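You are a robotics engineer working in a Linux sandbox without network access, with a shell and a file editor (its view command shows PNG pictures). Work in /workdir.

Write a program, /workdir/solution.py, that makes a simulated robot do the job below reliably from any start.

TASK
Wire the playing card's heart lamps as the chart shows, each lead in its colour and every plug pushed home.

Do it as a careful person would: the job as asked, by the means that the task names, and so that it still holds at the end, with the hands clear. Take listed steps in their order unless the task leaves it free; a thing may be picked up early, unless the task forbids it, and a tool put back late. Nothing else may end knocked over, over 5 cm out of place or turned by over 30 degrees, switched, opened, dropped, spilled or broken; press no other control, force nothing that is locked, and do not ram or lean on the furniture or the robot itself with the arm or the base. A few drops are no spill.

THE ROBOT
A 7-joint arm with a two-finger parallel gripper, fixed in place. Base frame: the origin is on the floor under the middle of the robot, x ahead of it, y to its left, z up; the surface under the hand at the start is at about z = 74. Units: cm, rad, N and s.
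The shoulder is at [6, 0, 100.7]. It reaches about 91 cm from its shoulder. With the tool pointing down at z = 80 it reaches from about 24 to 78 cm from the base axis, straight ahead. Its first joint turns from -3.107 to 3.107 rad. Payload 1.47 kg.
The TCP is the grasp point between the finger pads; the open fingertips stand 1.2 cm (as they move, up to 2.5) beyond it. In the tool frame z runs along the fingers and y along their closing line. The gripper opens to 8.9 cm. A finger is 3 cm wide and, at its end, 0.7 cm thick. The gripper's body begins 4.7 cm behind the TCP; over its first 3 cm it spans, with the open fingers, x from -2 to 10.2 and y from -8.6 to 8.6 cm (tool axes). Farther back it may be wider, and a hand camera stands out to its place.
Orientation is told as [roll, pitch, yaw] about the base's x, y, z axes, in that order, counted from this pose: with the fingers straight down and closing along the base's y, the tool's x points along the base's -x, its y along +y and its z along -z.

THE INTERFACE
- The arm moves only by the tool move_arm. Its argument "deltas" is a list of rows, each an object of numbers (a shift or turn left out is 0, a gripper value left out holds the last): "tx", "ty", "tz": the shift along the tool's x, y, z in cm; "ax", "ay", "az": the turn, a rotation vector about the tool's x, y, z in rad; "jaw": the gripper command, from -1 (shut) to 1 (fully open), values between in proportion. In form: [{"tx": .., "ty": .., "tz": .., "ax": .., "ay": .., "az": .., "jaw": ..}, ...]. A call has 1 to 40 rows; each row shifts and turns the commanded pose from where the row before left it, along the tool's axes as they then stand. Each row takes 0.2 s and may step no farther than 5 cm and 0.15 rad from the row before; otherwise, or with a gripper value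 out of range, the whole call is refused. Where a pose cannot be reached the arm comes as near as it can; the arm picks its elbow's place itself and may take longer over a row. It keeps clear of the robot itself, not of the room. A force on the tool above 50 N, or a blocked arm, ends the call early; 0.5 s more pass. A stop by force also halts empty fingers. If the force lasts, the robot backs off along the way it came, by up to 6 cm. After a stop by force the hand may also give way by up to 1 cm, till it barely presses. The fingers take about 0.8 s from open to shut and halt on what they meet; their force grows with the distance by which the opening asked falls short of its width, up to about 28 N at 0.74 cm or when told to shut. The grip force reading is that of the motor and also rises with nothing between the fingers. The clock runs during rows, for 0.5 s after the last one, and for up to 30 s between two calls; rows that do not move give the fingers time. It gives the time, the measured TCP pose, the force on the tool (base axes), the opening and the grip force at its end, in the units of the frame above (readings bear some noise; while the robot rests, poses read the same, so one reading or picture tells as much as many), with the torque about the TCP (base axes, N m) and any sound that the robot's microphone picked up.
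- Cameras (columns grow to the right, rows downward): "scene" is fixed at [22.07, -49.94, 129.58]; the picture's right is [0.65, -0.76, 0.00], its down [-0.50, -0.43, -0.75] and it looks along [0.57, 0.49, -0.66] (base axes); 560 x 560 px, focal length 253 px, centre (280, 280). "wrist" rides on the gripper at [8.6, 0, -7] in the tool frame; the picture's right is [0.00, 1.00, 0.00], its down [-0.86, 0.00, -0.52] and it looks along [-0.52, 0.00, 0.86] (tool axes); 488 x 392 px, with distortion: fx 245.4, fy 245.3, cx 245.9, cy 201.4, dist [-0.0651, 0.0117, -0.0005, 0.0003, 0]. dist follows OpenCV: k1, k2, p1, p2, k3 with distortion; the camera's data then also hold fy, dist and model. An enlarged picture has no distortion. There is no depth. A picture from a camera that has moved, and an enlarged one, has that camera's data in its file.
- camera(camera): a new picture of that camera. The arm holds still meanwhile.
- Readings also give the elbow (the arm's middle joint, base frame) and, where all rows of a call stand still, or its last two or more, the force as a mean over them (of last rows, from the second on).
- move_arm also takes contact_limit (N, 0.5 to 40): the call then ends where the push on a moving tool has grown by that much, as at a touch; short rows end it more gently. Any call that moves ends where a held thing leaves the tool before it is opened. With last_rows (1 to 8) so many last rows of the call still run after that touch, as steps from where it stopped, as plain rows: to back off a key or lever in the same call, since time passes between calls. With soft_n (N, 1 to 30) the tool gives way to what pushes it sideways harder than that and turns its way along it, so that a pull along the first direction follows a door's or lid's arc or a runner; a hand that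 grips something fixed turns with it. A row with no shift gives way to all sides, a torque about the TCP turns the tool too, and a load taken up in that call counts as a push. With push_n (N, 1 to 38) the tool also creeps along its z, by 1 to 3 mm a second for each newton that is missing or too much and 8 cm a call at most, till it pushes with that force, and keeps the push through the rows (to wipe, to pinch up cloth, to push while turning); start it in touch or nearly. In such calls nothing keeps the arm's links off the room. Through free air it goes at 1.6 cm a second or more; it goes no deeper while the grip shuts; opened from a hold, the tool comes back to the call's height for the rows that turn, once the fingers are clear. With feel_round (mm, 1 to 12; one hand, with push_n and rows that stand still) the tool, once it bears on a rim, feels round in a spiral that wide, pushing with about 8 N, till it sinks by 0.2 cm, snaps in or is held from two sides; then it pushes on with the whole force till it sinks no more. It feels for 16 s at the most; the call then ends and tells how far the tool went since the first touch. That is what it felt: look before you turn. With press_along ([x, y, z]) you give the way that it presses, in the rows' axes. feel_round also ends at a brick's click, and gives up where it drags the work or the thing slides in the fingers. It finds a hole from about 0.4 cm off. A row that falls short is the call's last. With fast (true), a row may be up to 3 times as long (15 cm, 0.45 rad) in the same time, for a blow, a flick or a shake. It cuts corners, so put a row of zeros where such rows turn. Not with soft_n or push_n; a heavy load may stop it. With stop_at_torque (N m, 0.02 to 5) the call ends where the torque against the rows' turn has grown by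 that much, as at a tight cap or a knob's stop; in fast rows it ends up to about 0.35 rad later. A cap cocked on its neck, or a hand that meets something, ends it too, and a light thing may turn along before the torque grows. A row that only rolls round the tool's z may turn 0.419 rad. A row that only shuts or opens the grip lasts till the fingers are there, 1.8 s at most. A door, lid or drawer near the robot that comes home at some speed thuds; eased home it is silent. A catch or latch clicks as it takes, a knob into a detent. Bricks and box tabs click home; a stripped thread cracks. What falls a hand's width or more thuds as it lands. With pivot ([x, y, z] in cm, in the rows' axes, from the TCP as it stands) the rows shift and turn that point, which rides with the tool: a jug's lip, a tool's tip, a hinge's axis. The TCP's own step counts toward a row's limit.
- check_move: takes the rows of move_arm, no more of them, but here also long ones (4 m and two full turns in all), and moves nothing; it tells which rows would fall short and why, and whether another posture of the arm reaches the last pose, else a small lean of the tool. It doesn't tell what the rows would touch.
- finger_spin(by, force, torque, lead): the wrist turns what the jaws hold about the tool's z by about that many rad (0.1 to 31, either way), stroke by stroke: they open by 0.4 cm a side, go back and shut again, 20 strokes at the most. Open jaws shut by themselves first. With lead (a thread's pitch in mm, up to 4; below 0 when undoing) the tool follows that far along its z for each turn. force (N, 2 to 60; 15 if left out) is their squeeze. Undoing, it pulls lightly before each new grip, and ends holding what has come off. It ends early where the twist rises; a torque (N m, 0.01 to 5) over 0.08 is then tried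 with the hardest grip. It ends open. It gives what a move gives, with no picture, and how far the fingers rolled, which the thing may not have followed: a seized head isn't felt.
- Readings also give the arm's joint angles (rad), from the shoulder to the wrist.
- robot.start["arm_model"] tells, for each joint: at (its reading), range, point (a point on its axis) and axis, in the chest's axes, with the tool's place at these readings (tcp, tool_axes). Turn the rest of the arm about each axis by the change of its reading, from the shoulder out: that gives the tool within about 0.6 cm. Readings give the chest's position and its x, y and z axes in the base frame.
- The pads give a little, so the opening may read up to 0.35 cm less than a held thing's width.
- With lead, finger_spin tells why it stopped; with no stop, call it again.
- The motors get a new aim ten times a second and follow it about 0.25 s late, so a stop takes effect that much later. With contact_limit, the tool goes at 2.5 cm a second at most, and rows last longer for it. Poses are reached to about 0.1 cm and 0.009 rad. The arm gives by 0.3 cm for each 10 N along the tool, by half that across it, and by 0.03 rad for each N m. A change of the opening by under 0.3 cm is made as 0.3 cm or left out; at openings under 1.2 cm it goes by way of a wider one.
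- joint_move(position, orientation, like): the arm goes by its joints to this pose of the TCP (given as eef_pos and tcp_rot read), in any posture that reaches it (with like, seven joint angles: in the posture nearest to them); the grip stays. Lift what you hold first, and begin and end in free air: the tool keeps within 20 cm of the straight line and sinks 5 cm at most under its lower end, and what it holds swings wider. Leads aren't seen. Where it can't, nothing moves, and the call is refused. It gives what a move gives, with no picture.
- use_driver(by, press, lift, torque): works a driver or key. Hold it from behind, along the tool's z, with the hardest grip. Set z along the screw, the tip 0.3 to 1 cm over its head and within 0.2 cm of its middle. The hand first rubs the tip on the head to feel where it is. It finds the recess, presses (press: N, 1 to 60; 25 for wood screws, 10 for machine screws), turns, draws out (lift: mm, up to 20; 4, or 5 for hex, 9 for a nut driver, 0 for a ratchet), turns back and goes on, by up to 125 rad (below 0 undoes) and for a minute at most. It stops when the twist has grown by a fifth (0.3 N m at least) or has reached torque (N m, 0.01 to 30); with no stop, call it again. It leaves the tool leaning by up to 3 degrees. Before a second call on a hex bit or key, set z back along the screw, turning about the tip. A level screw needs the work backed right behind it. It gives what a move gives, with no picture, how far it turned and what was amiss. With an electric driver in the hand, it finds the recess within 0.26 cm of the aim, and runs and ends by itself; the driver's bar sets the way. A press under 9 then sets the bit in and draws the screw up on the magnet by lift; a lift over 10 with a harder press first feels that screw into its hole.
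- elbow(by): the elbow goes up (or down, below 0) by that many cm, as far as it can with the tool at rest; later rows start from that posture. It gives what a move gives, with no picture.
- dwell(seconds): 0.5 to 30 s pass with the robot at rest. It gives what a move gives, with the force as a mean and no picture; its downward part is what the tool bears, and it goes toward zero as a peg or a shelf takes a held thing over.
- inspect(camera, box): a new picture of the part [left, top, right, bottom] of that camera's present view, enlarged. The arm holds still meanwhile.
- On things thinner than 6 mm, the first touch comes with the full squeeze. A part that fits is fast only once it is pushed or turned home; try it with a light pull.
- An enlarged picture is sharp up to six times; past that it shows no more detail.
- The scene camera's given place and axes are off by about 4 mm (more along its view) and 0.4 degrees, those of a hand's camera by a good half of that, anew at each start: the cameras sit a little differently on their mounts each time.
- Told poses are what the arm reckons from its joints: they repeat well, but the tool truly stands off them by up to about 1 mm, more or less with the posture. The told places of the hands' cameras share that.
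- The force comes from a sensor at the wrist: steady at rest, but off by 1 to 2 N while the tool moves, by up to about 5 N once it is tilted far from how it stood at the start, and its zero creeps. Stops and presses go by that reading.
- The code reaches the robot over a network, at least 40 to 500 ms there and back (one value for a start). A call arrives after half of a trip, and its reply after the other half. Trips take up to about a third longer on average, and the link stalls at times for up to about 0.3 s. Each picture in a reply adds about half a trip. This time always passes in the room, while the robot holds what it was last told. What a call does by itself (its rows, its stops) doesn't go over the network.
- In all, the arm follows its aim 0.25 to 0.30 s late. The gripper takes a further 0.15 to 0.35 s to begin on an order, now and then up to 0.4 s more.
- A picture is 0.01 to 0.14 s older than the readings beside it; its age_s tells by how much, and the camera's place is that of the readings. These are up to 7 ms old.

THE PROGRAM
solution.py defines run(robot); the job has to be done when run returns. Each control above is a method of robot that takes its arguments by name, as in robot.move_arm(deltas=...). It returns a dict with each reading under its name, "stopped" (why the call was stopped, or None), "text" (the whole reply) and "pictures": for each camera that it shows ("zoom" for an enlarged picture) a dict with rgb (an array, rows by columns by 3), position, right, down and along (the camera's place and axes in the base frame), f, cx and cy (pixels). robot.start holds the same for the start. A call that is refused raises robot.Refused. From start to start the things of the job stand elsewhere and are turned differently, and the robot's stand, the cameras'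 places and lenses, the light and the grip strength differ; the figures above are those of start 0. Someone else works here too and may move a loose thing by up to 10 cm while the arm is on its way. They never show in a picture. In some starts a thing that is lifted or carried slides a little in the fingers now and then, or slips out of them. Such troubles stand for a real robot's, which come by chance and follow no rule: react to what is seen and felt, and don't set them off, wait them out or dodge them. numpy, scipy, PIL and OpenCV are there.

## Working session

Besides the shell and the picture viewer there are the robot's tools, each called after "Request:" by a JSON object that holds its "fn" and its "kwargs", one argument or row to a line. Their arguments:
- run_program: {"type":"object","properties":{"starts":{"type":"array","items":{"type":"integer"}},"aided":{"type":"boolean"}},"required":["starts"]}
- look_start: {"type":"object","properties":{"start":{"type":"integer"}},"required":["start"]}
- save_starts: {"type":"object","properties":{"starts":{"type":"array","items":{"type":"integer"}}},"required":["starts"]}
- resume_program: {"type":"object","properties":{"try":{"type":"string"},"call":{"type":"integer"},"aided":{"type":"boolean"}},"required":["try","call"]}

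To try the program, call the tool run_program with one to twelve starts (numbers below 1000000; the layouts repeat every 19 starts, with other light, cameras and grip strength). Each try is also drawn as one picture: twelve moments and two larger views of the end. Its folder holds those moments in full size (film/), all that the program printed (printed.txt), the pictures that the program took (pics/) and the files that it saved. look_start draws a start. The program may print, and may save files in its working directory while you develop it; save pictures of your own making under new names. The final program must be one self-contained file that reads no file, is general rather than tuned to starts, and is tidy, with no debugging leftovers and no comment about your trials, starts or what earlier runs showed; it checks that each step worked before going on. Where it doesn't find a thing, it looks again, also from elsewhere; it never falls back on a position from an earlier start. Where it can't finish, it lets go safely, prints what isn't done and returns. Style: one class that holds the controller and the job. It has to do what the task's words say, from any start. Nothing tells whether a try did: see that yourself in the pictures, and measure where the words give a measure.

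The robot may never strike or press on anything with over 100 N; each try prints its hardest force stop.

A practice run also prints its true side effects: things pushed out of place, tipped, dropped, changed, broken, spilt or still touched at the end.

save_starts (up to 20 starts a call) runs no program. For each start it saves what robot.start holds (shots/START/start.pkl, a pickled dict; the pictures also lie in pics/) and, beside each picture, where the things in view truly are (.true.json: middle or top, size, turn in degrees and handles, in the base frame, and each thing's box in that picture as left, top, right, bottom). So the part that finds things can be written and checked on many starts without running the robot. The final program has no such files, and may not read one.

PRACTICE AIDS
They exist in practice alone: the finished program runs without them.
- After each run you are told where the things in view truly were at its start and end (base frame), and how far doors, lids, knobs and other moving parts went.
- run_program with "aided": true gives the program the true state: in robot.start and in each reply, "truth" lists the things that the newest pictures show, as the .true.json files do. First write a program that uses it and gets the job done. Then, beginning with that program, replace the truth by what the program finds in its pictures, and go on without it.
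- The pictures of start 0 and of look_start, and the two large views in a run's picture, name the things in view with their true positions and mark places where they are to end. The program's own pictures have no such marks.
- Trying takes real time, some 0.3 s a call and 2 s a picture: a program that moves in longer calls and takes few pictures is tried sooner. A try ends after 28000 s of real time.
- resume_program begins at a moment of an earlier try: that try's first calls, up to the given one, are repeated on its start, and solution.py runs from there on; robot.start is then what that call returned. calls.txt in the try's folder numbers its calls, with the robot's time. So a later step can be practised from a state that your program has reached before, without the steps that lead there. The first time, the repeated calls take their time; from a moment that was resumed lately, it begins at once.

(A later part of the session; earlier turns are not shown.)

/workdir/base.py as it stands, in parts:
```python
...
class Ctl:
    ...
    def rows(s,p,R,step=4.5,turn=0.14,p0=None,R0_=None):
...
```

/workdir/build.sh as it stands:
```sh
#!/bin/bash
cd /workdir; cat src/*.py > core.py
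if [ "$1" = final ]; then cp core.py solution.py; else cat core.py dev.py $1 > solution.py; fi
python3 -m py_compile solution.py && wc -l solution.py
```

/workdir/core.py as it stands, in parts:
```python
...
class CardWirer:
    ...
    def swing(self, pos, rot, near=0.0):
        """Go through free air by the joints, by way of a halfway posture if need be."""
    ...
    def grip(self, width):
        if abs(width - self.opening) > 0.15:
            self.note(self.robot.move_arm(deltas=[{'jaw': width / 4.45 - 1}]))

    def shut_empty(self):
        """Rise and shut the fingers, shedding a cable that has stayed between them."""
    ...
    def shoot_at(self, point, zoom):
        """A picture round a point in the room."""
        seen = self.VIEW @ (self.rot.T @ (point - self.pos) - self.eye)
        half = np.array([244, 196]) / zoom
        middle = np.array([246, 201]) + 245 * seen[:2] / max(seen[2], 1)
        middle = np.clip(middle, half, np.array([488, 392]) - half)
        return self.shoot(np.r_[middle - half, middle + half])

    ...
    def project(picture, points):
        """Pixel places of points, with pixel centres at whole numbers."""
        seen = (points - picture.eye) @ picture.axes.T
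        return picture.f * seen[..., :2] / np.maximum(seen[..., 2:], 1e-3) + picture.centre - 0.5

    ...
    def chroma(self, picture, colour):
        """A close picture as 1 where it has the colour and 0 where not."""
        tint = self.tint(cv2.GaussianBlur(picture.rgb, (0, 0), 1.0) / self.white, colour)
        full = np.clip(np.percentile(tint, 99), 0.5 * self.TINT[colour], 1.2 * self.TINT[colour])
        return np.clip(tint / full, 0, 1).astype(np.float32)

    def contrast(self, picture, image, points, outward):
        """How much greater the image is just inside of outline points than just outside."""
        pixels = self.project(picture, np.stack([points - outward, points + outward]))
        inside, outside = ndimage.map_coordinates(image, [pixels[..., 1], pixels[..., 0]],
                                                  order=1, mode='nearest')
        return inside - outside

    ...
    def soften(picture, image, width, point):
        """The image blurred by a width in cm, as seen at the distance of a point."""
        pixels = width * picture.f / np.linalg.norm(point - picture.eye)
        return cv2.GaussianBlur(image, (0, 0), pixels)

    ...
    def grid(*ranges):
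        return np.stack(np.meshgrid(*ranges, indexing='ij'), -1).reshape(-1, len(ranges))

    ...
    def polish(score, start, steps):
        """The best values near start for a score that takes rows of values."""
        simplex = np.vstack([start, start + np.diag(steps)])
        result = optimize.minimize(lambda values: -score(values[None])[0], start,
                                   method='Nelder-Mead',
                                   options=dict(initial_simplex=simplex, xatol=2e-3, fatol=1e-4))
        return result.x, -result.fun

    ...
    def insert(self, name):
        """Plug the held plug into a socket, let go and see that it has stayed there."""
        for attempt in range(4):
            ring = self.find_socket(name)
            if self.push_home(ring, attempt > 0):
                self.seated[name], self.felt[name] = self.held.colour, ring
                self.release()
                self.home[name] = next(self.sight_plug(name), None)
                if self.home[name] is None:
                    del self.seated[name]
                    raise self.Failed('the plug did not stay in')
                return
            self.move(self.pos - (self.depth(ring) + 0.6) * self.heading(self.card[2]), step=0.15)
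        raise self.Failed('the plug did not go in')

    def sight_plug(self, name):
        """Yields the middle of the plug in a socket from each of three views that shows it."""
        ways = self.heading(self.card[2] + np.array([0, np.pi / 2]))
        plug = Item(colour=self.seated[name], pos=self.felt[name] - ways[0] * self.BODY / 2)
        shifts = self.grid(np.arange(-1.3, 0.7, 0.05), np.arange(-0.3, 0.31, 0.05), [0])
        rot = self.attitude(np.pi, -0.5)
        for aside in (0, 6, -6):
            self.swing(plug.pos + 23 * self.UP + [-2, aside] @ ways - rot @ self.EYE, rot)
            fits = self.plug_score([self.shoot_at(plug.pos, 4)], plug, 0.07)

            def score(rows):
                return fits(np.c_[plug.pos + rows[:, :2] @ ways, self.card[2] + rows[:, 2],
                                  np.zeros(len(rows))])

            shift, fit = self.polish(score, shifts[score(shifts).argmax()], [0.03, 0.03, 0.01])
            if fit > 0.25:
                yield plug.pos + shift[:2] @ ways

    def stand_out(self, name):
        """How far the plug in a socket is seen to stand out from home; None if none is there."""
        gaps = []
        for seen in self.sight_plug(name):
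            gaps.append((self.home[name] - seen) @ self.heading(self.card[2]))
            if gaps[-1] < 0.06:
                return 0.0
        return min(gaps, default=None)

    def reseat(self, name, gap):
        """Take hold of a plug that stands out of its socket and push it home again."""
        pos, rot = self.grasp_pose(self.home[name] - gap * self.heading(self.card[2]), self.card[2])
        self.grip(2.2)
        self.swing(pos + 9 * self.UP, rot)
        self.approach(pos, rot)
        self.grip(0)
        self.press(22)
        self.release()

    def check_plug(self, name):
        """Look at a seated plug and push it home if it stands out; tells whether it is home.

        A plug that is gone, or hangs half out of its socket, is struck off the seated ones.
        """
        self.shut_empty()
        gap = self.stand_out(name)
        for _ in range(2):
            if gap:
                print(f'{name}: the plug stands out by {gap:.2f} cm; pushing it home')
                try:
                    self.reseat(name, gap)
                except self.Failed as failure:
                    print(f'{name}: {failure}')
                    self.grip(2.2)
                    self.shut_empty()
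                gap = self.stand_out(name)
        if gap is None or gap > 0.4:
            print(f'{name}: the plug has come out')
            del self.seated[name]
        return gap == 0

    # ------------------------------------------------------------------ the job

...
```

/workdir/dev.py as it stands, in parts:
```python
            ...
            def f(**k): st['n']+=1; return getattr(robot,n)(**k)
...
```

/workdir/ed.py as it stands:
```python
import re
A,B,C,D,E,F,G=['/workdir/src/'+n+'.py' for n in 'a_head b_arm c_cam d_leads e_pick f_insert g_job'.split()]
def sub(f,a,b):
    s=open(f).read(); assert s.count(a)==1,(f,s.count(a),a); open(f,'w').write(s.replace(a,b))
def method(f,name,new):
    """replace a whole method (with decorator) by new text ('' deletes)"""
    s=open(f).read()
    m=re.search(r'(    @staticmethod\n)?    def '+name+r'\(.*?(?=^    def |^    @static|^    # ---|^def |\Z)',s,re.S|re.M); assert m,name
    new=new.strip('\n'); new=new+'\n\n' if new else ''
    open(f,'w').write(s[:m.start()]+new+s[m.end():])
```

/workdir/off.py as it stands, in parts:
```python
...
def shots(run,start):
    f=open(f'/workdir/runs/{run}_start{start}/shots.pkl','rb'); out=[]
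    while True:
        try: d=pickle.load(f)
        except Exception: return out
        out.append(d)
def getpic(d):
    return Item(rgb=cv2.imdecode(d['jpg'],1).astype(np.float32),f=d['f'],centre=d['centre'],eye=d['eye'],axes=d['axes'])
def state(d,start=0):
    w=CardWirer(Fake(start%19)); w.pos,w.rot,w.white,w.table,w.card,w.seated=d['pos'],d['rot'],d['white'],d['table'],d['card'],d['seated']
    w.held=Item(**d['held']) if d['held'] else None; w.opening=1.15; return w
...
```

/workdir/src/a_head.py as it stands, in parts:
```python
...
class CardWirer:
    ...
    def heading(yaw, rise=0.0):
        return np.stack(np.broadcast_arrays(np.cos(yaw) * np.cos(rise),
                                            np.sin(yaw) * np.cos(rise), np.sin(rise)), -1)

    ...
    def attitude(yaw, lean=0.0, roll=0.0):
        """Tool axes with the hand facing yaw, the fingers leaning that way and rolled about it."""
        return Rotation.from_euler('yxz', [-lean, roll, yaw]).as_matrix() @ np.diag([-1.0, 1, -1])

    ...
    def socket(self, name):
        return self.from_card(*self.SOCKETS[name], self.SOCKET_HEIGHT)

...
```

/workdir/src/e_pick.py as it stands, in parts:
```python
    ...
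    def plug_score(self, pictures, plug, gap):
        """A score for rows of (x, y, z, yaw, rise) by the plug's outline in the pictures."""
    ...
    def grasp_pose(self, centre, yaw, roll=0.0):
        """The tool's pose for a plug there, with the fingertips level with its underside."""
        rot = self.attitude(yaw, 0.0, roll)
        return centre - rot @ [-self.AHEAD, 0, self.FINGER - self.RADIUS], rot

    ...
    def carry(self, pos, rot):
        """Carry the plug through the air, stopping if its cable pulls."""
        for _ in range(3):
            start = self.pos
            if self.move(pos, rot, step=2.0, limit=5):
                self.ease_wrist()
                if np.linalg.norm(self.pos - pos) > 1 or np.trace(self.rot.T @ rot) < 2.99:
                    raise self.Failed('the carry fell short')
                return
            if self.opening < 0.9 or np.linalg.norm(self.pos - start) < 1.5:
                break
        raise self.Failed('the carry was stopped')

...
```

```bash
cd /workdir && cat > e44.py <<'EOF'
from ed import *
method(F,'sight_plug','''
    def fit_seated(self, picture, plug):
        """A seated plug's middle by its front rim and again by its rear shoulders too, as a cable
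        may lie across either; None if the plug is not seen."""
        ways = self.heading(self.card[2] + np.array([0, np.pi / 2]))
        shoulders = self.grid([-self.BODY / 2], [-0.52, -0.46, 0.46, 0.52]) @ ways
        image = self.soften(picture, self.chroma(picture, plug.colour), 0.04, plug.pos)
        outline = self.plug_score([picture], plug, 0.07)

        def by_front(rows):
            return outline(np.c_[plug.pos + rows[:, :2] @ ways, self.card[2] + rows[:, 2],
                                 np.zeros(len(rows))])

        def by_both(rows):
            rear = (plug.pos + rows[:, :2] @ ways)[:, None] + shoulders
            steps = self.contrast(picture, image, rear, -0.07 * ways[0])
            return by_front(rows) + 0.8 * steps.mean(-1)

        shifts = self.grid(np.arange(-1.3, 0.7, 0.05), np.arange(-0.3, 0.31, 0.05), [0])
        (first, fit), (second, _) = (
            self.polish(score, shifts[score(shifts).argmax()], [0.03, 0.03, 0.01])
            for score in (by_front, by_both))
        return plug.pos + np.array([first[:2], second[:2]]) @ ways if fit > 0.25 else None

    def sight_plug(self, name):
        """Yields the fits of the plug in a socket from each of three views that shows it."""
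        ways = self.heading(self.card[2] + np.array([0, np.pi / 2]))
        plug = Item(colour=self.seated[name], pos=self.felt[name] - ways[0] * self.BODY / 2)
        rot = self.attitude(np.pi, -0.5)
        for aside in (0, 6, -6):
            self.swing(plug.pos + 23 * self.UP + [-2, aside] @ ways - rot @ self.EYE, rot)
            seen = self.fit_seated(self.shoot_at(plug.pos, 4), plug)
            if seen is not None:
                yield seen
''')
sub(F,"gaps.append((self.home[name] - seen) @ self.heading(self.card[2]))","gaps.append(min((self.home[name] - seen) @ self.heading(self.card[2])))")
sub(F,"""        pos, rot = self.grasp_pose(self.home[name] - gap * self.heading(self.card[2]), self.card[2])
""","""        centre = self.home[name][0] - gap * self.heading(self.card[2])
        pos, rot = self.grasp_pose(centre, self.card[2])
""")
method(F,'check_plug','''
    def check_plug(self, name):
        """Tells whether a seated plug is found home; one that stands out is pushed in again.

        A plug that is gone, or still hangs half out of its socket, is struck off the seated ones.
        """
        self.shut_empty()
        gap = found = self.stand_out(name)
        for allowed in (0, 0.4):
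            if gap is not None and gap > allowed:
                print(f'{name}: the plug stands out by {gap:.2f} cm; pushing it home')
                try:
                    self.reseat(name, gap)
                except self.Failed as failure:
                    print(f'{name}: {failure}')
                    self.grip(2.2)
                    self.shut_empty()
                gap = self.stand_out(name)
        if gap is None or gap > 0.4:
            print(f'{name}: the plug has come out')
            del self.seated[name]
        return found == 0
''')
sub(G,"""            for _ in range(3):
                for link in self.CHART:""","""            for _ in range(4):
                for link in self.CHART:""")
EOF
python3 e44.py && awk 'length>100' src/*.py; ./build.sh && cat off.py && cat > t52.py <<'EOF'
from off import *
from multiprocessing import Pool
def one(a):
    run,s=a; S=shots(run,s); out=[]
    for n,d in enumerate(S):
        if d['held'] is not None or d['card'] is None or not d['seated']: continue
        if abs(np.arcsin(-d['rot'][2,0])+0.5)>0.03 or abs(d['pos'][2]-88.7)>0.7: continue
        w=state(d,s); p=getpic(d)
        c=np.array(p.rgb.shape[1::-1])/2
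        ways=w.heading(w.card[2]+np.array([0,np.pi/2]))
        name=min(d['seated'],key=lambda k:np.linalg.norm(w.project(p,w.socket(k)-1.4*ways[0])-c))
        plug=Item(colour=d['seated'][name],pos=w.socket(name)-1.4*ways[0])
        r=w.fit_seated(p,plug)
        out.append((run,s,n,name,None if r is None else r@ways[0]))
    return out
if __name__=='__main__':
    jobs=[(r,int(f.split('start')[1])) for r in sys.argv[1:] for f in glob.glob(f'runs/{r}_start*')]
    R=sum(Pool(8).map(one,jobs),[])
    home={};D=[]
    for run,s,n,name,x in R:
        k=(run,s,name)
        if x is None: print('unseen',run,s,n,name); continue
        if k not in home:
            home[k]=x
            if abs(x[0]-x[1])>0.08: print('home differs',run,s,n,name,np.round(x[0]-x[1],2))
            continue
        g=home[k]-x; D.append(g)
        if abs(g).max()>0.06: print(run,s,n,name,np.round(g,2),'ALARM' if g.min()>=0.06 else '')
    D=np.array(D); print(len(D),np.round(np.percentile(abs(D),[50,90,99],axis=0),3))
EOF
time python3 t52.py 036 042 032 043
```

```text
1515 solution.py
import pickle,numpy as np,cv2,glob,time,sys
from types import SimpleNamespace as Item
src=''.join(open(f).read() for f in sorted(glob.glob('/workdir/src/*.py')))
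exec(src)
class Fake:
    class Refused(Exception): pass
    def __init__(s,i=0): s.start=pickle.load(open(f'/workdir/shots/{i}/start.pkl','rb'))
def conv(p): return Item(rgb=p['rgb'].astype(np.float32),f=p['f'],centre=np.array([p['cx'],p['cy']]),eye=np.array(p['position']),axes=np.array([p['right'],p['down'],p['along']]))
def show(w,ends,pics=None,scale=1):
    m=w.map
    if pics is not None: im=np.clip(w.mosaic(pics,0.4)[1]/w.white*170,0,255).astype(np.uint8)
    else: im=(np.stack([m.cover[c] for c in('red','green','blue')],-1)*255).astype(np.uint8)
    im=np.ascontiguousarray(im[::-1,::-1]); H,W=im.shape[:2]
    def px(p): return (int(round(W-1-(p[1]-m.corner[1])/w.CELL)),int(round(H-1-(p[0]-m.corner[0])/w.CELL)))
    cols=[(255,255,0),(255,0,255),(0,255,255),(255,128,0)]; k=0; seen=[]
    for e in ends:
        cv2.arrowedLine(im,px(e.pos),px(e.pos+3.5*w.heading(e.yaw)),(255,255,255),1)
        cv2.putText(im,'%.2f'%getattr(e,'score',0),px(e.pos+5*w.heading(e.yaw)+[0,1.5,0]),0,.4,(255,255,255),1)
        if e.mate is not None and not any(e.mate is s for s in seen):
            seen.append(e); cv2.polylines(im,[np.array([px(p) for p in e.course])],False,cols[k%4],1)
            cv2.putText(im,'m%.0f L%.1f'%(e.margin,(len(e.course)-1)/2),px(e.course[len(e.course)//2]+[-2,4]),0,.4,cols[k%4],1); k+=1
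    return im
def save(n,im): cv2.imwrite(n,im[...,::-1])
def shots(run,start):
    f=open(f'/workdir/runs/{run}_start{start}/shots.pkl','rb'); out=[]
    while True:
        try: d=pickle.load(f)
        except Exception: return out
        out.append(d)
def getpic(d):
    return Item(rgb=cv2.imdecode(d['jpg'],1).astype(np.float32),f=d['f'],centre=d['centre'],eye=d['eye'],axes=d['axes'])
def state(d,start=0):
    w=CardWirer(Fake(start%19)); w.pos,w.rot,w.white,w.table,w.card,w.seated=d['pos'],d['rot'],d['white'],d['table'],d['card'],d['seated']
    w.held=Item(**d['held']) if d['held'] else None; w.opening=1.15; return w
def gam(p): return (255*(p.rgb/255.)**0.75).astype(np.uint8).copy()
def sheet(ims,cols,scale=1,name='/workdir/tmp/m.png'):
    h=max(i.shape[0] for i in ims); w=max(i.shape[1] for i in ims)
    ims=[np.pad(i,((0,h-i.shape[0]),(0,w-i.shape[1]),(0,0))) for i in ims]; ims+=[ims[0]*0]*(-len(ims)%cols)
    im=np.vstack([np.hstack(ims[i:i+cols]) for i in range(0,len(ims),cols)])
    save(name,cv2.resize(im,None,fx=scale,fy=scale,interpolation=cv2.INTER_AREA))
def label(im,t): cv2.putText(im,str(t),(4,18),0,.6,(255,0,255),2); return im
home differs 036 55 35 2 OUT -0.21
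home differs 036 55 53 3 IN -0.21
home differs 036 55 71 3 OUT -0.21
home differs 036 55 83 4 IN -0.2
home differs 036 55 101 2 IN -0.2
home differs 036 55 113 1 OUT -0.19
home differs 036 55 131 battery -0.23
home differs 036 55 143 controller POWER -0.2
home differs 036 55 161 button -0.22
home differs 036 55 173 controller BUTTON -0.21
home differs 036 55 197 1 IN -0.2
home differs 036 55 218 controller OUT -0.2
home differs 036 43 20 2 OUT -0.21
home differs 036 43 39 3 IN -0.22
home differs 036 43 51 3 OUT -0.21
home differs 036 43 63 4 IN -0.21
home differs 036 43 87 2 IN -0.21
home differs 036 43 217 1 OUT -0.21
home differs 036 43 235 battery -0.22
home differs 036 43 247 controller POWER -0.23
home differs 036 43 268 button -0.23
home differs 036 43 280 controller BUTTON -0.22
home differs 036 43 292 1 IN -0.21
home differs 036 43 304 controller OUT -0.2
036 43 309 2 IN [0.06 0.03] 
home differs 036 57 20 2 OUT -0.2
home differs 036 57 39 3 IN -0.2
home differs 036 57 57 3 OUT -0.2
home differs 036 57 69 4 IN -0.19
home differs 036 57 93 2 IN -0.2
home differs 036 57 111 1 OUT -0.2
home differs 036 57 129 battery -0.21
home differs 036 57 141 controller POWER -0.21
home differs 036 57 165 button -0.2
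home differs 036 57 177 controller BUTTON -0.22
home differs 036 57 195 1 IN -0.2
home differs 036 57 207 controller OUT -0.2
home differs 036 56 20 2 OUT -0.2
home differs 036 56 38 3 IN -0.22
home differs 036 56 68 3 OUT -0.23
home differs 036 56 80 4 IN -0.21
home differs 036 56 98 2 IN -0.21
home differs 036 56 110 1 OUT -0.2
home differs 036 56 122 battery -0.23
home differs 036 56 134 controller POWER -0.21
home differs 036 56 146 button -0.23
home differs 036 56 184 controller BUTTON -0.22
home differs 036 56 202 1 IN -0.2
home differs 036 56 214 controller OUT -0.21
home differs 036 42 26 2 OUT -0.21
home differs 036 42 45 3 IN -0.22
home differs 036 42 63 3 OUT -0.22
home differs 036 42 75 4 IN -0.22
home differs 036 42 99 2 IN -0.21
home differs 036 42 111 1 OUT -0.2
home differs 036 42 123 battery -0.21
home differs 036 42 135 controller POWER -0.23
home differs 036 42 147 button -0.23
home differs 036 42 166 controller BUTTON -0.21
home differs 036 42 184 1 IN -0.22
home differs 036 42 196 controller OUT -0.2
home differs 036 45 26 2 OUT -0.21
home differs 036 45 44 3 IN -0.22
home differs 036 45 62 3 OUT -0.21
home differs 036 45 74 4 IN -0.2
home differs 036 45 92 2 IN -0.22
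home differs 036 45 104 1 OUT -0.2
home differs 036 45 116 battery -0.22
home differs 036 45 135 controller POWER -0.22
home differs 036 45 147 button -0.24
home differs 036 45 159 controller BUTTON -0.22
home differs 036 45 177 1 IN -0.21
home differs 036 45 189 controller OUT -0.2
036 45 191 3 OUT [-0.3  -0.02] 
036 45 195 2 OUT [-0.03  0.23] 
home differs 036 50 39 3 IN -0.21
home differs 036 50 57 3 OUT -0.22
home differs 036 50 75 4 IN -0.2
home differs 036 50 123 battery -0.22
home differs 036 50 159 button -0.23
home differs 036 50 207 controller OUT -0.22
036 50 213 2 OUT [ 0.01 -0.19] 
036 50 215 controller POWER [-0.03 -0.24] 
036 50 217 controller OUT [0.01 0.22] 
036 50 218 1 IN [-0.04 -0.24] 
home differs 036 49 32 2 OUT -0.19
home differs 036 49 44 3 IN -0.21
home differs 036 49 71 3 OUT -0.2
home differs 036 49 83 4 IN -0.19
home differs 036 49 101 2 IN -0.21
home differs 036 49 113 1 OUT -0.22
home differs 036 49 125 battery -0.22
home differs 036 49 137 controller POWER -0.22
home differs 036 49 161 button -0.22
home differs 036 49 173 controller BUTTON -0.21
home differs 036 49 191 1 IN -0.2
home differs 036 49 203 controller OUT -0.19
036 49 208 2 IN [0.   0.91] 
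home differs 036 53 38 2 OUT -0.21
home differs 036 53 56 3 IN -0.21
home differs 036 53 80 3 OUT -0.2
home differs 036 53 98 4 IN -0.21
home differs 036 53 116 2 IN -0.21
home differs 036 53 128 1 OUT -0.21
home differs 036 53 140 battery -0.22
home differs 036 53 152 controller POWER -0.21
home differs 036 53 172 button -0.66
home differs 036 53 184 controller BUTTON -0.21
home differs 036 53 202 1 IN -0.2
home differs 036 53 214 controller OUT -0.2
home differs 036 52 26 2 OUT -0.21
home differs 036 52 52 3 IN -0.22
home differs 036 52 76 3 OUT -0.21
home differs 036 52 88 4 IN -0.22
home differs 036 52 100 2 IN -0.2
home differs 036 52 112 1 OUT -0.22
home differs 036 52 130 battery -0.22
home differs 036 52 142 controller POWER -0.22
home differs 036 52 160 button -0.23
home differs 036 52 172 controller BUTTON -0.23
home differs 036 52 190 1 IN -0.21
home differs 036 52 202 controller OUT -0.22
036 52 207 2 IN [-0.15  0.  ] 
home differs 036 51 26 2 OUT -0.23
home differs 036 51 45 3 IN -0.21
home differs 036 51 63 3 OUT -0.21
home differs 036 51 75 4 IN -0.19
home differs 036 51 93 2 IN -0.21
home differs 036 51 105 1 OUT -0.21
home differs 036 51 117 battery -0.22
home differs 036 51 129 controller POWER -0.21
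home differs 036 51 147 button -0.22
home differs 036 51 159 controller BUTTON -0.22
home differs 036 51 177 1 IN -0.2
home differs 036 51 189 controller OUT -0.2
home differs 036 54 20 2 OUT -0.22
home differs 036 54 39 3 IN -0.21
home differs 036 54 57 3 OUT -0.2
home differs 036 54 69 4 IN -0.21
home differs 036 54 81 2 IN -0.21
home differs 036 54 93 1 OUT -0.21
home differs 036 54 105 battery -0.23
home differs 036 54 117 controller POWER -0.22
home differs 036 54 135 button -0.23
home differs 036 54 147 controller BUTTON -0.22
home differs 036 54 165 1 IN -0.21
home differs 036 54 177 controller OUT -0.2
home differs 042 69 20 2 OUT -0.19
home differs 042 69 39 3 IN -0.21
home differs 042 69 57 3 OUT -0.19
home differs 042 69 75 4 IN -0.21
home differs 042 69 93 2 IN -0.21
home differs 042 69 105 1 OUT -0.22
home differs 042 69 123 battery -0.22
home differs 042 69 135 controller POWER -0.22
home differs 042 69 159 button -0.22
home differs 042 69 177 controller BUTTON -0.23
home differs 042 69 195 1 IN -0.21
home differs 042 69 207 controller OUT -0.2
home differs 042 65 32 2 OUT -0.22
home differs 042 65 44 3 IN -0.21
home differs 042 65 62 3 OUT -0.21
home differs 042 65 74 4 IN -0.22
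home differs 042 65 98 2 IN -0.22
home differs 042 65 110 1 OUT -0.21
home differs 042 65 128 battery -0.23
home differs 042 65 140 controller POWER -0.23
home differs 042 65 152 button -0.22
home differs 042 65 176 controller BUTTON -0.22
home differs 042 65 194 1 IN -0.2
home differs 042 65 206 controller OUT -0.21
042 65 210 button [0.04 0.27] 
home differs 042 61 26 2 OUT -0.21
home differs 042 61 45 3 IN -0.22
home differs 042 61 85 3 OUT -0.22
home differs 042 61 117 4 IN -0.21
home differs 042 61 135 2 IN -0.21
home differs 042 61 147 1 OUT -0.21
home differs 042 61 159 battery -0.22
home differs 042 61 171 controller POWER -0.23
home differs 042 61 183 button -0.21
home differs 042 61 202 controller BUTTON -0.24
home differs 042 61 218 1 IN -0.21
home differs 042 61 230 controller OUT -0.21
home differs 042 64 26 2 OUT -0.21
home differs 042 64 44 3 IN -0.23
home differs 042 64 62 3 OUT -0.22
home differs 042 64 74 4 IN -0.21
home differs 042 64 92 2 IN -0.22
home differs 042 64 104 1 OUT -0.21
home differs 042 64 116 battery -0.23
home differs 042 64 135 controller POWER -0.22
home differs 042 64 147 button -0.23
home differs 042 64 159 controller BUTTON -0.24
home differs 042 64 177 1 IN -0.2
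home differs 042 64 189 controller OUT -0.21
042 64 195 2 OUT [0.06 0.03] 
042 64 196 2 OUT [0.   0.29] 
home differs 042 63 26 2 OUT -0.19
home differs 042 63 38 3 IN -0.21
home differs 042 63 62 3 OUT -0.2
home differs 042 63 74 4 IN -0.21
home differs 042 63 92 2 IN -0.21
home differs 042 63 104 1 OUT -0.2
home differs 042 63 122 battery -0.21
home differs 042 63 134 controller POWER -0.22
home differs 042 63 152 button -0.21
home differs 042 63 164 controller BUTTON -0.21
home differs 042 63 182 1 IN -0.2
home differs 042 63 194 controller OUT -0.21
042 63 199 2 IN [-0.03  0.72] 
home differs 042 60 26 2 OUT -0.22
home differs 042 60 38 3 IN -0.21
home differs 042 60 56 3 OUT -0.22
home differs 042 60 68 4 IN -0.21
home differs 042 60 86 2 IN -0.22
home differs 042 60 98 1 OUT -0.22
home differs 042 60 116 battery -0.22
home differs 042 60 128 controller POWER -0.22
home differs 042 60 146 button -0.23
home differs 042 60 158 controller BUTTON -0.22
home differs 042 60 176 1 IN -0.22
home differs 042 60 188 controller OUT -0.22
home differs 042 67 20 2 OUT -0.22
home differs 042 67 39 3 IN -0.21
home differs 042 67 63 3 OUT -0.22
home differs 042 67 93 4 IN -0.22
home differs 042 67 111 2 IN -0.23
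home differs 042 67 123 1 OUT -0.23
home differs 042 67 135 battery -0.24
home differs 042 67 147 controller POWER -0.24
home differs 042 67 165 button -0.23
home differs 042 67 177 controller BUTTON -0.23
home differs 042 67 195 1 IN -0.21
home differs 042 67 207 controller OUT -0.22
home differs 042 58 26 2 OUT -0.23
home differs 042 58 54 3 IN -0.23
home differs 042 58 72 3 OUT -0.21
home differs 042 58 90 4 IN -0.22
home differs 042 58 102 2 IN -0.21
home differs 042 58 114 1 OUT -0.22
home differs 042 58 126 battery -0.21
home differs 042 58 138 controller POWER -0.23
home differs 042 58 183 button -0.24
home differs 042 58 195 controller BUTTON -0.24
home differs 042 58 213 1 IN -0.21
home differs 042 58 225 controller OUT -0.21
042 58 226 3 IN [-0.06 -0.06] 
042 58 227 3 OUT [ 0.32 -0.03] 
042 58 228 3 OUT [0.55 0.  ] 
042 58 229 3 OUT [ 0.12 -0.04] 
042 58 230 3 OUT [ 0.29 -0.06] 
042 58 231 3 OUT [ 0.44 -0.02] 
042 58 232 3 OUT [ 0.17 -0.03] 
042 58 233 3 OUT [ 0.2  -0.02] 
042 58 234 3 OUT [ 0.39 -0.  ] 
home differs 042 66 20 2 OUT -0.2
home differs 042 66 38 3 IN -0.21
home differs 042 66 56 3 OUT -0.19
home differs 042 66 68 4 IN -0.2
home differs 042 66 92 2 IN -0.21
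home differs 042 66 104 1 OUT -0.2
home differs 042 66 116 battery -0.22
home differs 042 66 140 controller POWER -0.2
home differs 042 66 158 button -0.21
home differs 042 66 170 controller BUTTON -0.22
home differs 042 66 194 1 IN -0.21
home differs 042 66 206 controller OUT 0.22
042 66 209 battery [0.15 0.15] ALARM
042 66 210 battery [0.17 0.18] ALARM
042 66 211 battery [0.17 0.15] ALARM
home differs 042 68 32 2 OUT -0.21
home differs 042 68 44 3 IN -0.22
home differs 042 68 62 3 OUT -0.21
home differs 042 68 74 4 IN -0.21
home differs 042 68 92 2 IN -0.21
home differs 042 68 104 1 OUT -0.21
home differs 042 68 116 battery -0.22
home differs 042 68 128 controller POWER -0.23
home differs 042 68 152 button -0.23
home differs 042 68 164 controller BUTTON -0.22
home differs 042 68 182 1 IN -0.21
home differs 042 68 194 controller OUT -0.21
042 68 199 2 IN [0.   0.75] 
home differs 042 62 20 2 OUT -0.21
home differs 042 62 38 3 IN -0.23
home differs 042 62 50 3 OUT -0.22
home differs 042 62 62 4 IN -0.22
home differs 042 62 86 2 IN -0.22
home differs 042 62 104 1 OUT -0.21
home differs 042 62 122 battery -0.22
home differs 042 62 134 controller POWER -0.22
home differs 042 62 146 button -0.22
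home differs 042 62 158 controller BUTTON -0.24
home differs 042 62 176 1 IN -0.2
home differs 042 62 188 controller OUT -0.21
home differs 042 59 26 2 OUT -0.2
home differs 042 59 45 3 IN -0.19
home differs 042 59 63 3 OUT -0.2
home differs 042 59 75 4 IN -0.21
home differs 042 59 93 2 IN -0.2
home differs 042 59 105 1 OUT -0.19
home differs 042 59 123 battery -0.21
home differs 042 59 135 controller POWER -0.21
home differs 042 59 147 button -0.22
home differs 042 59 159 controller BUTTON -0.22
home differs 042 59 177 1 IN -0.2
home differs 042 59 189 controller OUT -0.21
home differs 032 30 32 2 OUT -0.2
home differs 032 30 44 3 IN -0.2
home differs 032 30 62 3 OUT -0.19
home differs 032 30 74 4 IN -0.21
home differs 032 30 101 2 IN -0.21
home differs 032 30 113 1 OUT -0.23
home differs 032 30 125 battery -0.22
home differs 032 30 137 controller POWER -0.23
home differs 032 30 161 button -0.22
home differs 032 30 173 controller BUTTON -0.23
home differs 032 30 191 1 IN -0.21
home differs 032 30 203 controller OUT -0.21
032 30 208 2 IN [-0.01  0.79] 
home differs 032 39 32 2 OUT 0.78
home differs 032 39 44 3 IN -0.22
home differs 032 39 68 3 OUT -0.21
home differs 032 39 92 4 IN -0.22
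home differs 032 39 104 2 IN -0.22
home differs 032 39 116 1 OUT 0.77
home differs 032 39 134 battery -0.23
home differs 032 39 146 controller POWER -0.22
home differs 032 39 194 controller BUTTON -0.23
home differs 032 39 212 1 IN 0.77
home differs 032 39 224 controller OUT -0.21
home differs 032 41 26 2 OUT -0.21
home differs 032 41 38 3 IN -0.2
home differs 032 41 56 3 OUT -0.2
home differs 032 41 68 4 IN -0.21
home differs 032 41 86 2 IN -0.19
home differs 032 41 98 1 OUT -0.2
home differs 032 41 116 battery -0.21
home differs 032 41 128 controller POWER -0.22
home differs 032 41 146 button -0.2
home differs 032 41 158 controller BUTTON -0.21
home differs 032 41 176 1 IN -0.19
home differs 032 41 188 controller OUT -0.21
home differs 032 40 26 2 OUT -0.22
home differs 032 40 44 3 IN -0.2
home differs 032 40 62 3 OUT -0.2
home differs 032 40 74 4 IN -0.2
home differs 032 40 101 2 IN -0.19
home differs 032 40 113 1 OUT -0.21
home differs 032 40 131 battery -0.21
home differs 032 40 143 controller POWER -0.22
home differs 032 40 155 button -0.21
home differs 032 40 167 controller BUTTON -0.21
home differs 032 40 185 1 IN -0.21
home differs 032 40 197 controller OUT -0.21
032 40 203 2 OUT [-0.01  0.25] 
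home differs 032 45 41 2 OUT -0.22
home differs 032 45 53 3 IN -0.23
home differs 032 45 75 3 OUT -0.21
home differs 032 45 93 4 IN -0.21
home differs 032 45 111 2 IN -0.21
home differs 032 45 123 1 OUT -0.21
home differs 032 45 147 battery -0.23
home differs 032 45 177 controller POWER -0.21
home differs 032 45 189 button -0.23
home differs 032 45 201 controller BUTTON -0.21
home differs 032 45 242 1 IN -0.2
home differs 032 45 260 controller OUT -0.2
home differs 032 46 32 2 OUT -0.2
home differs 032 46 44 3 IN -0.22
home differs 032 46 62 3 OUT -0.21
home differs 032 46 74 4 IN -0.2
home differs 032 46 98 2 IN -0.2
home differs 032 46 110 1 OUT -0.2
home differs 032 46 128 battery -0.23
home differs 032 46 140 controller POWER -0.22
home differs 032 46 158 button -0.23
home differs 032 46 170 controller BUTTON -0.23
home differs 032 46 188 1 IN -0.19
home differs 032 46 200 controller OUT -0.21
home differs 032 47 20 2 OUT -0.21
home differs 032 47 38 3 IN -0.22
home differs 032 47 56 3 OUT -0.21
home differs 032 47 68 4 IN -0.22
home differs 032 47 92 2 IN -0.21
home differs 032 47 110 1 OUT -0.21
home differs 032 47 134 battery -0.22
home differs 032 47 146 controller POWER -0.22
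home differs 032 47 171 button -0.2
home differs 032 47 189 controller BUTTON -0.22
home differs 032 47 207 1 IN -0.21
home differs 032 47 219 controller OUT -0.21
home differs 032 48 27 2 OUT -0.2
home differs 032 48 45 3 IN -0.2
home differs 032 48 69 3 OUT -0.21
home differs 032 48 93 4 IN -0.22
home differs 032 48 111 2 IN -0.21
home differs 032 48 123 1 OUT -0.21
home differs 032 48 135 battery -0.22
home differs 032 48 147 controller POWER -0.21
home differs 032 48 165 button -0.22
home differs 032 48 177 controller BUTTON -0.23
home differs 032 48 195 1 IN -0.2
home differs 032 48 207 controller OUT -0.2
home differs 032 43 20 2 OUT -0.21
home differs 032 43 38 3 IN -0.2
home differs 032 43 57 3 OUT -0.21
home differs 032 43 88 4 IN -0.19
home differs 032 43 118 2 IN -0.19
home differs 032 43 130 1 OUT -0.19
home differs 032 43 148 battery -0.22
home differs 032 43 160 controller POWER -0.22
home differs 032 43 184 button -0.23
home differs 032 43 196 controller BUTTON -0.23
home differs 032 43 220 1 IN -0.2
home differs 032 43 232 controller OUT -0.21
home differs 032 42 26 2 OUT -0.2
home differs 032 42 44 3 IN -0.22
home differs 032 42 62 3 OUT -0.23
home differs 032 42 74 4 IN -0.21
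home differs 032 42 98 2 IN -0.22
home differs 032 42 110 1 OUT -0.21
home differs 032 42 122 battery -0.23
home differs 032 42 134 controller POWER -0.24
home differs 032 42 153 button -0.22
home differs 032 42 435 1 IN -0.2
home differs 032 42 447 controller OUT -0.2
032 42 452 2 IN [0.03 0.58] 
home differs 032 42 498 controller BUTTON -0.23
home differs 032 36 20 2 OUT -0.21
home differs 032 36 38 3 IN -0.22
home differs 032 36 56 3 OUT -0.21
home differs 032 36 68 4 IN -0.21
home differs 032 36 86 2 IN -0.23
home differs 032 36 98 1 OUT -0.22
home differs 032 36 116 battery -0.24
home differs 032 36 128 controller POWER -0.24
home differs 032 36 146 button -0.24
home differs 032 36 158 controller BUTTON -0.23
home differs 032 36 182 1 IN -0.22
home differs 032 36 194 controller OUT -0.22
home differs 032 44 26 2 OUT -0.21
home differs 032 44 38 3 IN -0.21
home differs 032 44 56 3 OUT -0.21
home differs 032 44 68 4 IN -0.21
home differs 032 44 86 2 IN -0.21
home differs 032 44 98 1 OUT -0.21
home differs 032 44 116 battery -0.22
home differs 032 44 128 controller POWER -0.22
home differs 032 44 146 button -0.23
home differs 032 44 158 controller BUTTON -0.23
home differs 032 44 176 1 IN -0.21
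home differs 032 44 188 controller OUT -0.22
home differs 043 75 20 2 OUT -0.21
home differs 043 75 38 3 IN -0.21
home differs 043 75 62 3 OUT -0.21
home differs 043 75 80 4 IN -0.21
home differs 043 75 98 2 IN -0.22
home differs 043 75 110 1 OUT -0.21
home differs 043 75 122 battery -0.21
home differs 043 75 134 controller POWER -0.21
home differs 043 75 146 button -0.23
home differs 043 75 164 controller BUTTON -0.22
home differs 043 75 182 1 IN -0.21
home differs 043 75 194 controller OUT -0.2
home differs 043 79 26 2 OUT -0.2
home differs 043 79 38 3 IN -0.2
home differs 043 79 56 3 OUT -0.2
home differs 043 79 68 4 IN -0.2
home differs 043 79 86 2 IN -0.21
home differs 043 79 98 1 OUT -0.21
home differs 043 79 116 battery -0.21
home differs 043 79 128 controller POWER -0.21
home differs 043 79 161 button -0.23
home differs 043 79 173 controller BUTTON -0.23
home differs 043 79 191 1 IN -0.21
home differs 043 79 203 controller OUT -0.2
home differs 043 74 35 2 OUT -0.21
home differs 043 74 53 3 IN -0.21
home differs 043 74 71 3 OUT -0.2
home differs 043 74 83 4 IN -0.22
home differs 043 74 101 2 IN -0.21
home differs 043 74 113 1 OUT -0.21
home differs 043 74 131 battery -0.24
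home differs 043 74 143 controller POWER -0.23
home differs 043 74 170 button -0.21
home differs 043 74 182 controller BUTTON -0.24
home differs 043 74 194 1 IN -0.21
home differs 043 74 212 controller OUT -0.2
home differs 043 76 20 2 OUT -0.21
home differs 043 76 39 3 IN -0.21
home differs 043 76 57 3 OUT -0.19
home differs 043 76 69 4 IN -0.21
home differs 043 76 93 2 IN -0.21
home differs 043 76 105 1 OUT -0.2
home differs 043 76 123 battery -0.2
home differs 043 76 135 controller POWER -0.2
home differs 043 76 159 button -0.21
home differs 043 76 171 controller BUTTON -0.22
home differs 043 76 204 1 IN -0.21
home differs 043 76 216 controller OUT -0.21
home differs 043 71 26 2 OUT -0.22
home differs 043 71 45 3 IN -0.22
home differs 043 71 69 3 OUT -0.22
home differs 043 71 81 4 IN -0.21
home differs 043 71 93 2 IN -0.21
home differs 043 71 105 1 OUT -0.21
home differs 043 71 123 battery -0.24
home differs 043 71 135 controller POWER -0.23
home differs 043 71 153 button -0.24
home differs 043 71 171 controller BUTTON -0.23
home differs 043 71 189 1 IN -0.2
home differs 043 71 201 controller OUT -0.22
043 71 211 controller OUT [-0.07 -0.05] 
home differs 043 80 26 2 OUT -0.21
home differs 043 80 45 3 IN -0.22
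home differs 043 80 63 3 OUT -0.21
home differs 043 80 75 4 IN -0.21
home differs 043 80 99 2 IN -0.22
home differs 043 80 117 1 OUT -0.21
home differs 043 80 129 battery -0.24
home differs 043 80 141 controller POWER -0.23
home differs 043 80 153 button -0.24
home differs 043 80 172 controller BUTTON -0.26
home differs 043 80 184 1 IN -0.22
home differs 043 80 196 controller OUT -0.22
043 80 201 2 IN [-0.    0.43] 
home differs 043 85 20 2 OUT -0.2
home differs 043 85 38 3 IN -0.21
home differs 043 85 56 3 OUT -0.21
home differs 043 85 68 4 IN -0.21
home differs 043 85 92 2 IN -0.2
home differs 043 85 110 1 OUT -0.22
home differs 043 85 122 battery -0.23
home differs 043 85 146 controller POWER -0.23
home differs 043 85 164 button -0.22
home differs 043 85 176 controller BUTTON -0.24
home differs 043 85 194 1 IN -0.22
home differs 043 85 206 controller OUT -0.21
home differs 043 78 26 2 OUT -0.22
home differs 043 78 45 3 IN -0.22
home differs 043 78 63 3 OUT -0.22
home differs 043 78 75 4 IN -0.22
home differs 043 78 93 2 IN -0.21
home differs 043 78 105 1 OUT -0.21
home differs 043 78 123 battery -0.24
home differs 043 78 135 controller POWER -0.22
home differs 043 78 147 button -0.24
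home differs 043 78 159 controller BUTTON -0.23
home differs 043 78 177 1 IN -0.21
home differs 043 78 189 controller OUT -0.23
home differs 043 70 26 2 OUT -0.2
home differs 043 70 45 3 IN -0.22
home differs 043 70 63 3 OUT -0.21
home differs 043 70 75 4 IN -0.2
home differs 043 70 93 2 IN -0.21
home differs 043 70 105 1 OUT -0.19
home differs 043 70 117 battery -0.21
home differs 043 70 129 controller POWER -0.22
home differs 043 70 153 button -0.21
home differs 043 70 165 controller BUTTON -0.22
home differs 043 70 183 1 IN -0.21
home differs 043 70 195 controller OUT -0.2
043 70 202 4 IN [0.06 0.07] ALARM
home differs 043 72 38 2 OUT -0.21
home differs 043 72 56 3 IN -0.22
home differs 043 72 80 3 OUT -0.22
home differs 043 72 98 4 IN -0.2
home differs 043 72 116 2 IN -0.21
home differs 043 72 128 1 OUT -0.21
home differs 043 72 140 battery -0.22
home differs 043 72 152 controller POWER -0.23
home differs 043 72 170 button -0.22
home differs 043 72 182 controller BUTTON -0.22
home differs 043 72 200 1 IN -0.2
home differs 043 72 212 controller OUT -0.19
043 72 214 3 OUT [0.06 0.07] ALARM
043 72 216 battery [-0.1  -0.07] 
043 72 219 2 OUT [0.1  0.09] ALARM
043 72 224 controller OUT [0.06 0.06] ALARM
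home differs 043 77 26 2 OUT -0.21
home differs 043 77 45 3 IN -0.21
home differs 043 77 63 3 OUT -0.2
home differs 043 77 81 4 IN -0.21
home differs 043 77 93 2 IN -0.22
home differs 043 77 105 1 OUT -0.19
home differs 043 77 117 battery -0.22
home differs 043 77 129 controller POWER -0.21
home differs 043 77 219 button -0.23
home differs 043 77 249 controller BUTTON -0.22
home differs 043 77 267 1 IN -0.2
home differs 043 77 279 controller OUT -0.19
043 77 281 3 OUT [ 0.41 -0.02] 
043 77 282 3 OUT [0.42 0.01] 
043 77 283 3 OUT [ 0.09 -0.03] 
043 77 285 battery [ 0.37 -0.03] 
043 77 286 battery [ 0.34 -0.03] 
043 77 287 battery [ 0.33 -0.03] 
043 77 291 2 OUT [0.07 0.08] ALARM
home differs 043 73 20 2 OUT -0.2
home differs 043 73 39 3 IN -0.2
home differs 043 73 57 3 OUT -0.21
home differs 043 73 69 4 IN -0.23
home differs 043 73 81 2 IN -0.2
home differs 043 73 93 1 OUT -0.21
home differs 043 73 105 battery -0.2
home differs 043 73 117 controller POWER -0.22
home differs 043 73 135 button -0.22
home differs 043 73 147 controller BUTTON -0.23
home differs 043 73 165 1 IN -0.21
home differs 043 73 177 controller OUT -0.2
659 [[0.014 0.014]
 [0.039 0.037]
 [0.337 0.278]]
real	0m34.331s
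user	0m59.329s
sys	0m5.776s
```

```bash
cd /workdir && sed -i 's/shoulders = self.grid(\[-self.BODY \/ 2\], /shoulders = self.grid([0.21 - self.BODY \/ 2], /' src/f_insert.py && grep -n "shoulders = " src/f_insert.py && python3 t52.py 036 042 032 043 | cut -c1-70 | head -70
```

```text
139:        shoulders = self.grid([0.21 - self.BODY / 2], [-0.52, -0.46, 0.46, 0.52]) @ ways
036 43 309 2 IN [0.06 0.04] 
036 45 191 3 OUT [-0.3  -0.01] 
036 49 208 2 IN [0.   0.91] 
home differs 036 53 172 button -0.44
036 52 207 2 IN [-0.15  0.02] 
042 64 195 2 OUT [0.06 0.03] 
042 63 199 2 IN [-0.03  0.72] 
042 58 226 3 IN [-0.06 -0.06] 
042 58 227 3 OUT [ 0.32 -0.02] 
042 58 228 3 OUT [ 0.55 -0.01] 
042 58 229 3 OUT [ 0.12 -0.02] 
042 58 230 3 OUT [ 0.29 -0.05] 
042 58 231 3 OUT [ 0.44 -0.02] 
042 58 232 3 OUT [ 0.17 -0.03] 
042 58 233 3 OUT [ 0.2  -0.02] 
042 58 234 3 OUT [ 0.39 -0.  ] 
home differs 042 66 206 controller OUT 0.43
042 66 209 battery [0.15 0.15] ALARM
042 66 210 battery [0.17 0.18] ALARM
042 66 211 battery [0.17 0.17] ALARM
home differs 032 39 32 2 OUT 0.99
home differs 032 39 116 1 OUT 0.99
home differs 032 39 212 1 IN 0.98
032 40 203 2 OUT [-0.01  0.25] 
043 71 211 controller OUT [-0.07 -0.06] 
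043 70 202 4 IN [0.06 0.05] 
043 72 214 3 OUT [0.06 0.07] ALARM
043 72 216 battery [-0.1  -0.08] 
043 72 219 2 OUT [0.1  0.09] ALARM
043 72 224 controller OUT [0.06 0.06] ALARM
043 77 281 3 OUT [0.41 0.  ] 
043 77 282 3 OUT [0.42 0.01] 
043 77 283 3 OUT [0.09 0.01] 
043 77 285 battery [ 0.37 -0.03] 
043 77 286 battery [ 0.34 -0.02] 
043 77 287 battery [ 0.33 -0.03] 
043 77 291 2 OUT [0.07 0.08] ALARM
659 [[0.014 0.013]
 [0.039 0.035]
 [0.337 0.086]]
```

```bash
cd /workdir && cat > e45.py <<'EOF'
from ed import *
method(F,'fit_seated','''
    def fit_seated(self, picture, plug):
        """The middle of a plug in a socket; None if it is not seen.

        A cable that lies across the plug makes it seem to stand out, so it is fitted by its
        front rim and again with its rear shoulders, and the deeper fit counts.
        """
        ways = self.heading(self.card[2] + np.array([0, np.pi / 2]))
        shoulders = self.grid([-1.19], [-0.52, -0.46, 0.46, 0.52]) @ ways
        image = self.soften(picture, self.chroma(picture, plug.colour), 0.04, plug.pos)
        outline = self.plug_score([picture], plug, 0.07)

        def by_front(rows):
            return outline(np.c_[plug.pos + rows[:, :2] @ ways, self.card[2] + rows[:, 2],
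                                 np.zeros(len(rows))])

        def by_both(rows):
            rear = (plug.pos + rows[:, :2] @ ways)[:, None] + shoulders
            steps = self.contrast(picture, image, rear, -0.07 * ways[0])
            return by_front(rows) + 0.8 * steps.mean(-1)

        shifts = self.grid(np.arange(-1.3, 0.7, 0.05), np.arange(-0.3, 0.31, 0.05), [0])
        (first, fit), (second, _) = (
            self.polish(score, shifts[score(shifts).argmax()], [0.03, 0.03, 0.01])
            for score in (by_front, by_both))
        shift = first if first[0] > second[0] else second
        return plug.pos + shift[:2] @ ways if fit > 0.25 else None
''')
sub(F,'Yields the fits of the plug in a socket','Yields the middle of the plug in a socket')
sub(F,"gaps.append(min((self.home[name] - seen) @ self.heading(self.card[2])))","gaps.append((self.home[name] - seen) @ self.heading(self.card[2]))")
sub(F,"""        centre = self.home[name][0] - gap * self.heading(self.card[2])
        pos, rot = self.grasp_pose(centre, self.card[2])
""","""        pos, rot = self.grasp_pose(self.home[name] - gap * self.heading(self.card[2]), self.card[2])
""")
EOF
python3 e45.py; awk 'length>100' src/*.py
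sed -i "s/None if r is None else r@ways\[0\]/None if r is None else np.array([r@ways[0]]*2)/" t52.py; python3 t52.py 036 042 032 043 | cut -c1-70 | head -50
```

```text
036 45 191 3 OUT [-0.29 -0.29] 
036 52 207 2 IN [-0.14 -0.14] 
042 58 226 3 IN [-0.06 -0.06] 
042 66 209 battery [0.15 0.15] ALARM
042 66 210 battery [0.18 0.18] ALARM
042 66 211 battery [0.17 0.17] ALARM
043 70 202 4 IN [0.06 0.06] ALARM
043 72 214 3 OUT [0.07 0.07] ALARM
043 72 216 battery [-0.1 -0.1] 
043 72 219 2 OUT [0.09 0.09] ALARM
043 72 224 controller OUT [0.06 0.06] ALARM
043 77 291 2 OUT [0.08 0.08] ALARM
659 [[0.013 0.013]
 [0.033 0.033]
 [0.082 0.082]]
```

```bash
cd /workdir && cp -r src src_044 && ./build.sh final && python3 -m pyflakes solution.py 2>/dev/null; grep -n -i "open(\|pickle\|debug\|start 0\|trial run" solution.py
```

```text
1466 solution.py
```

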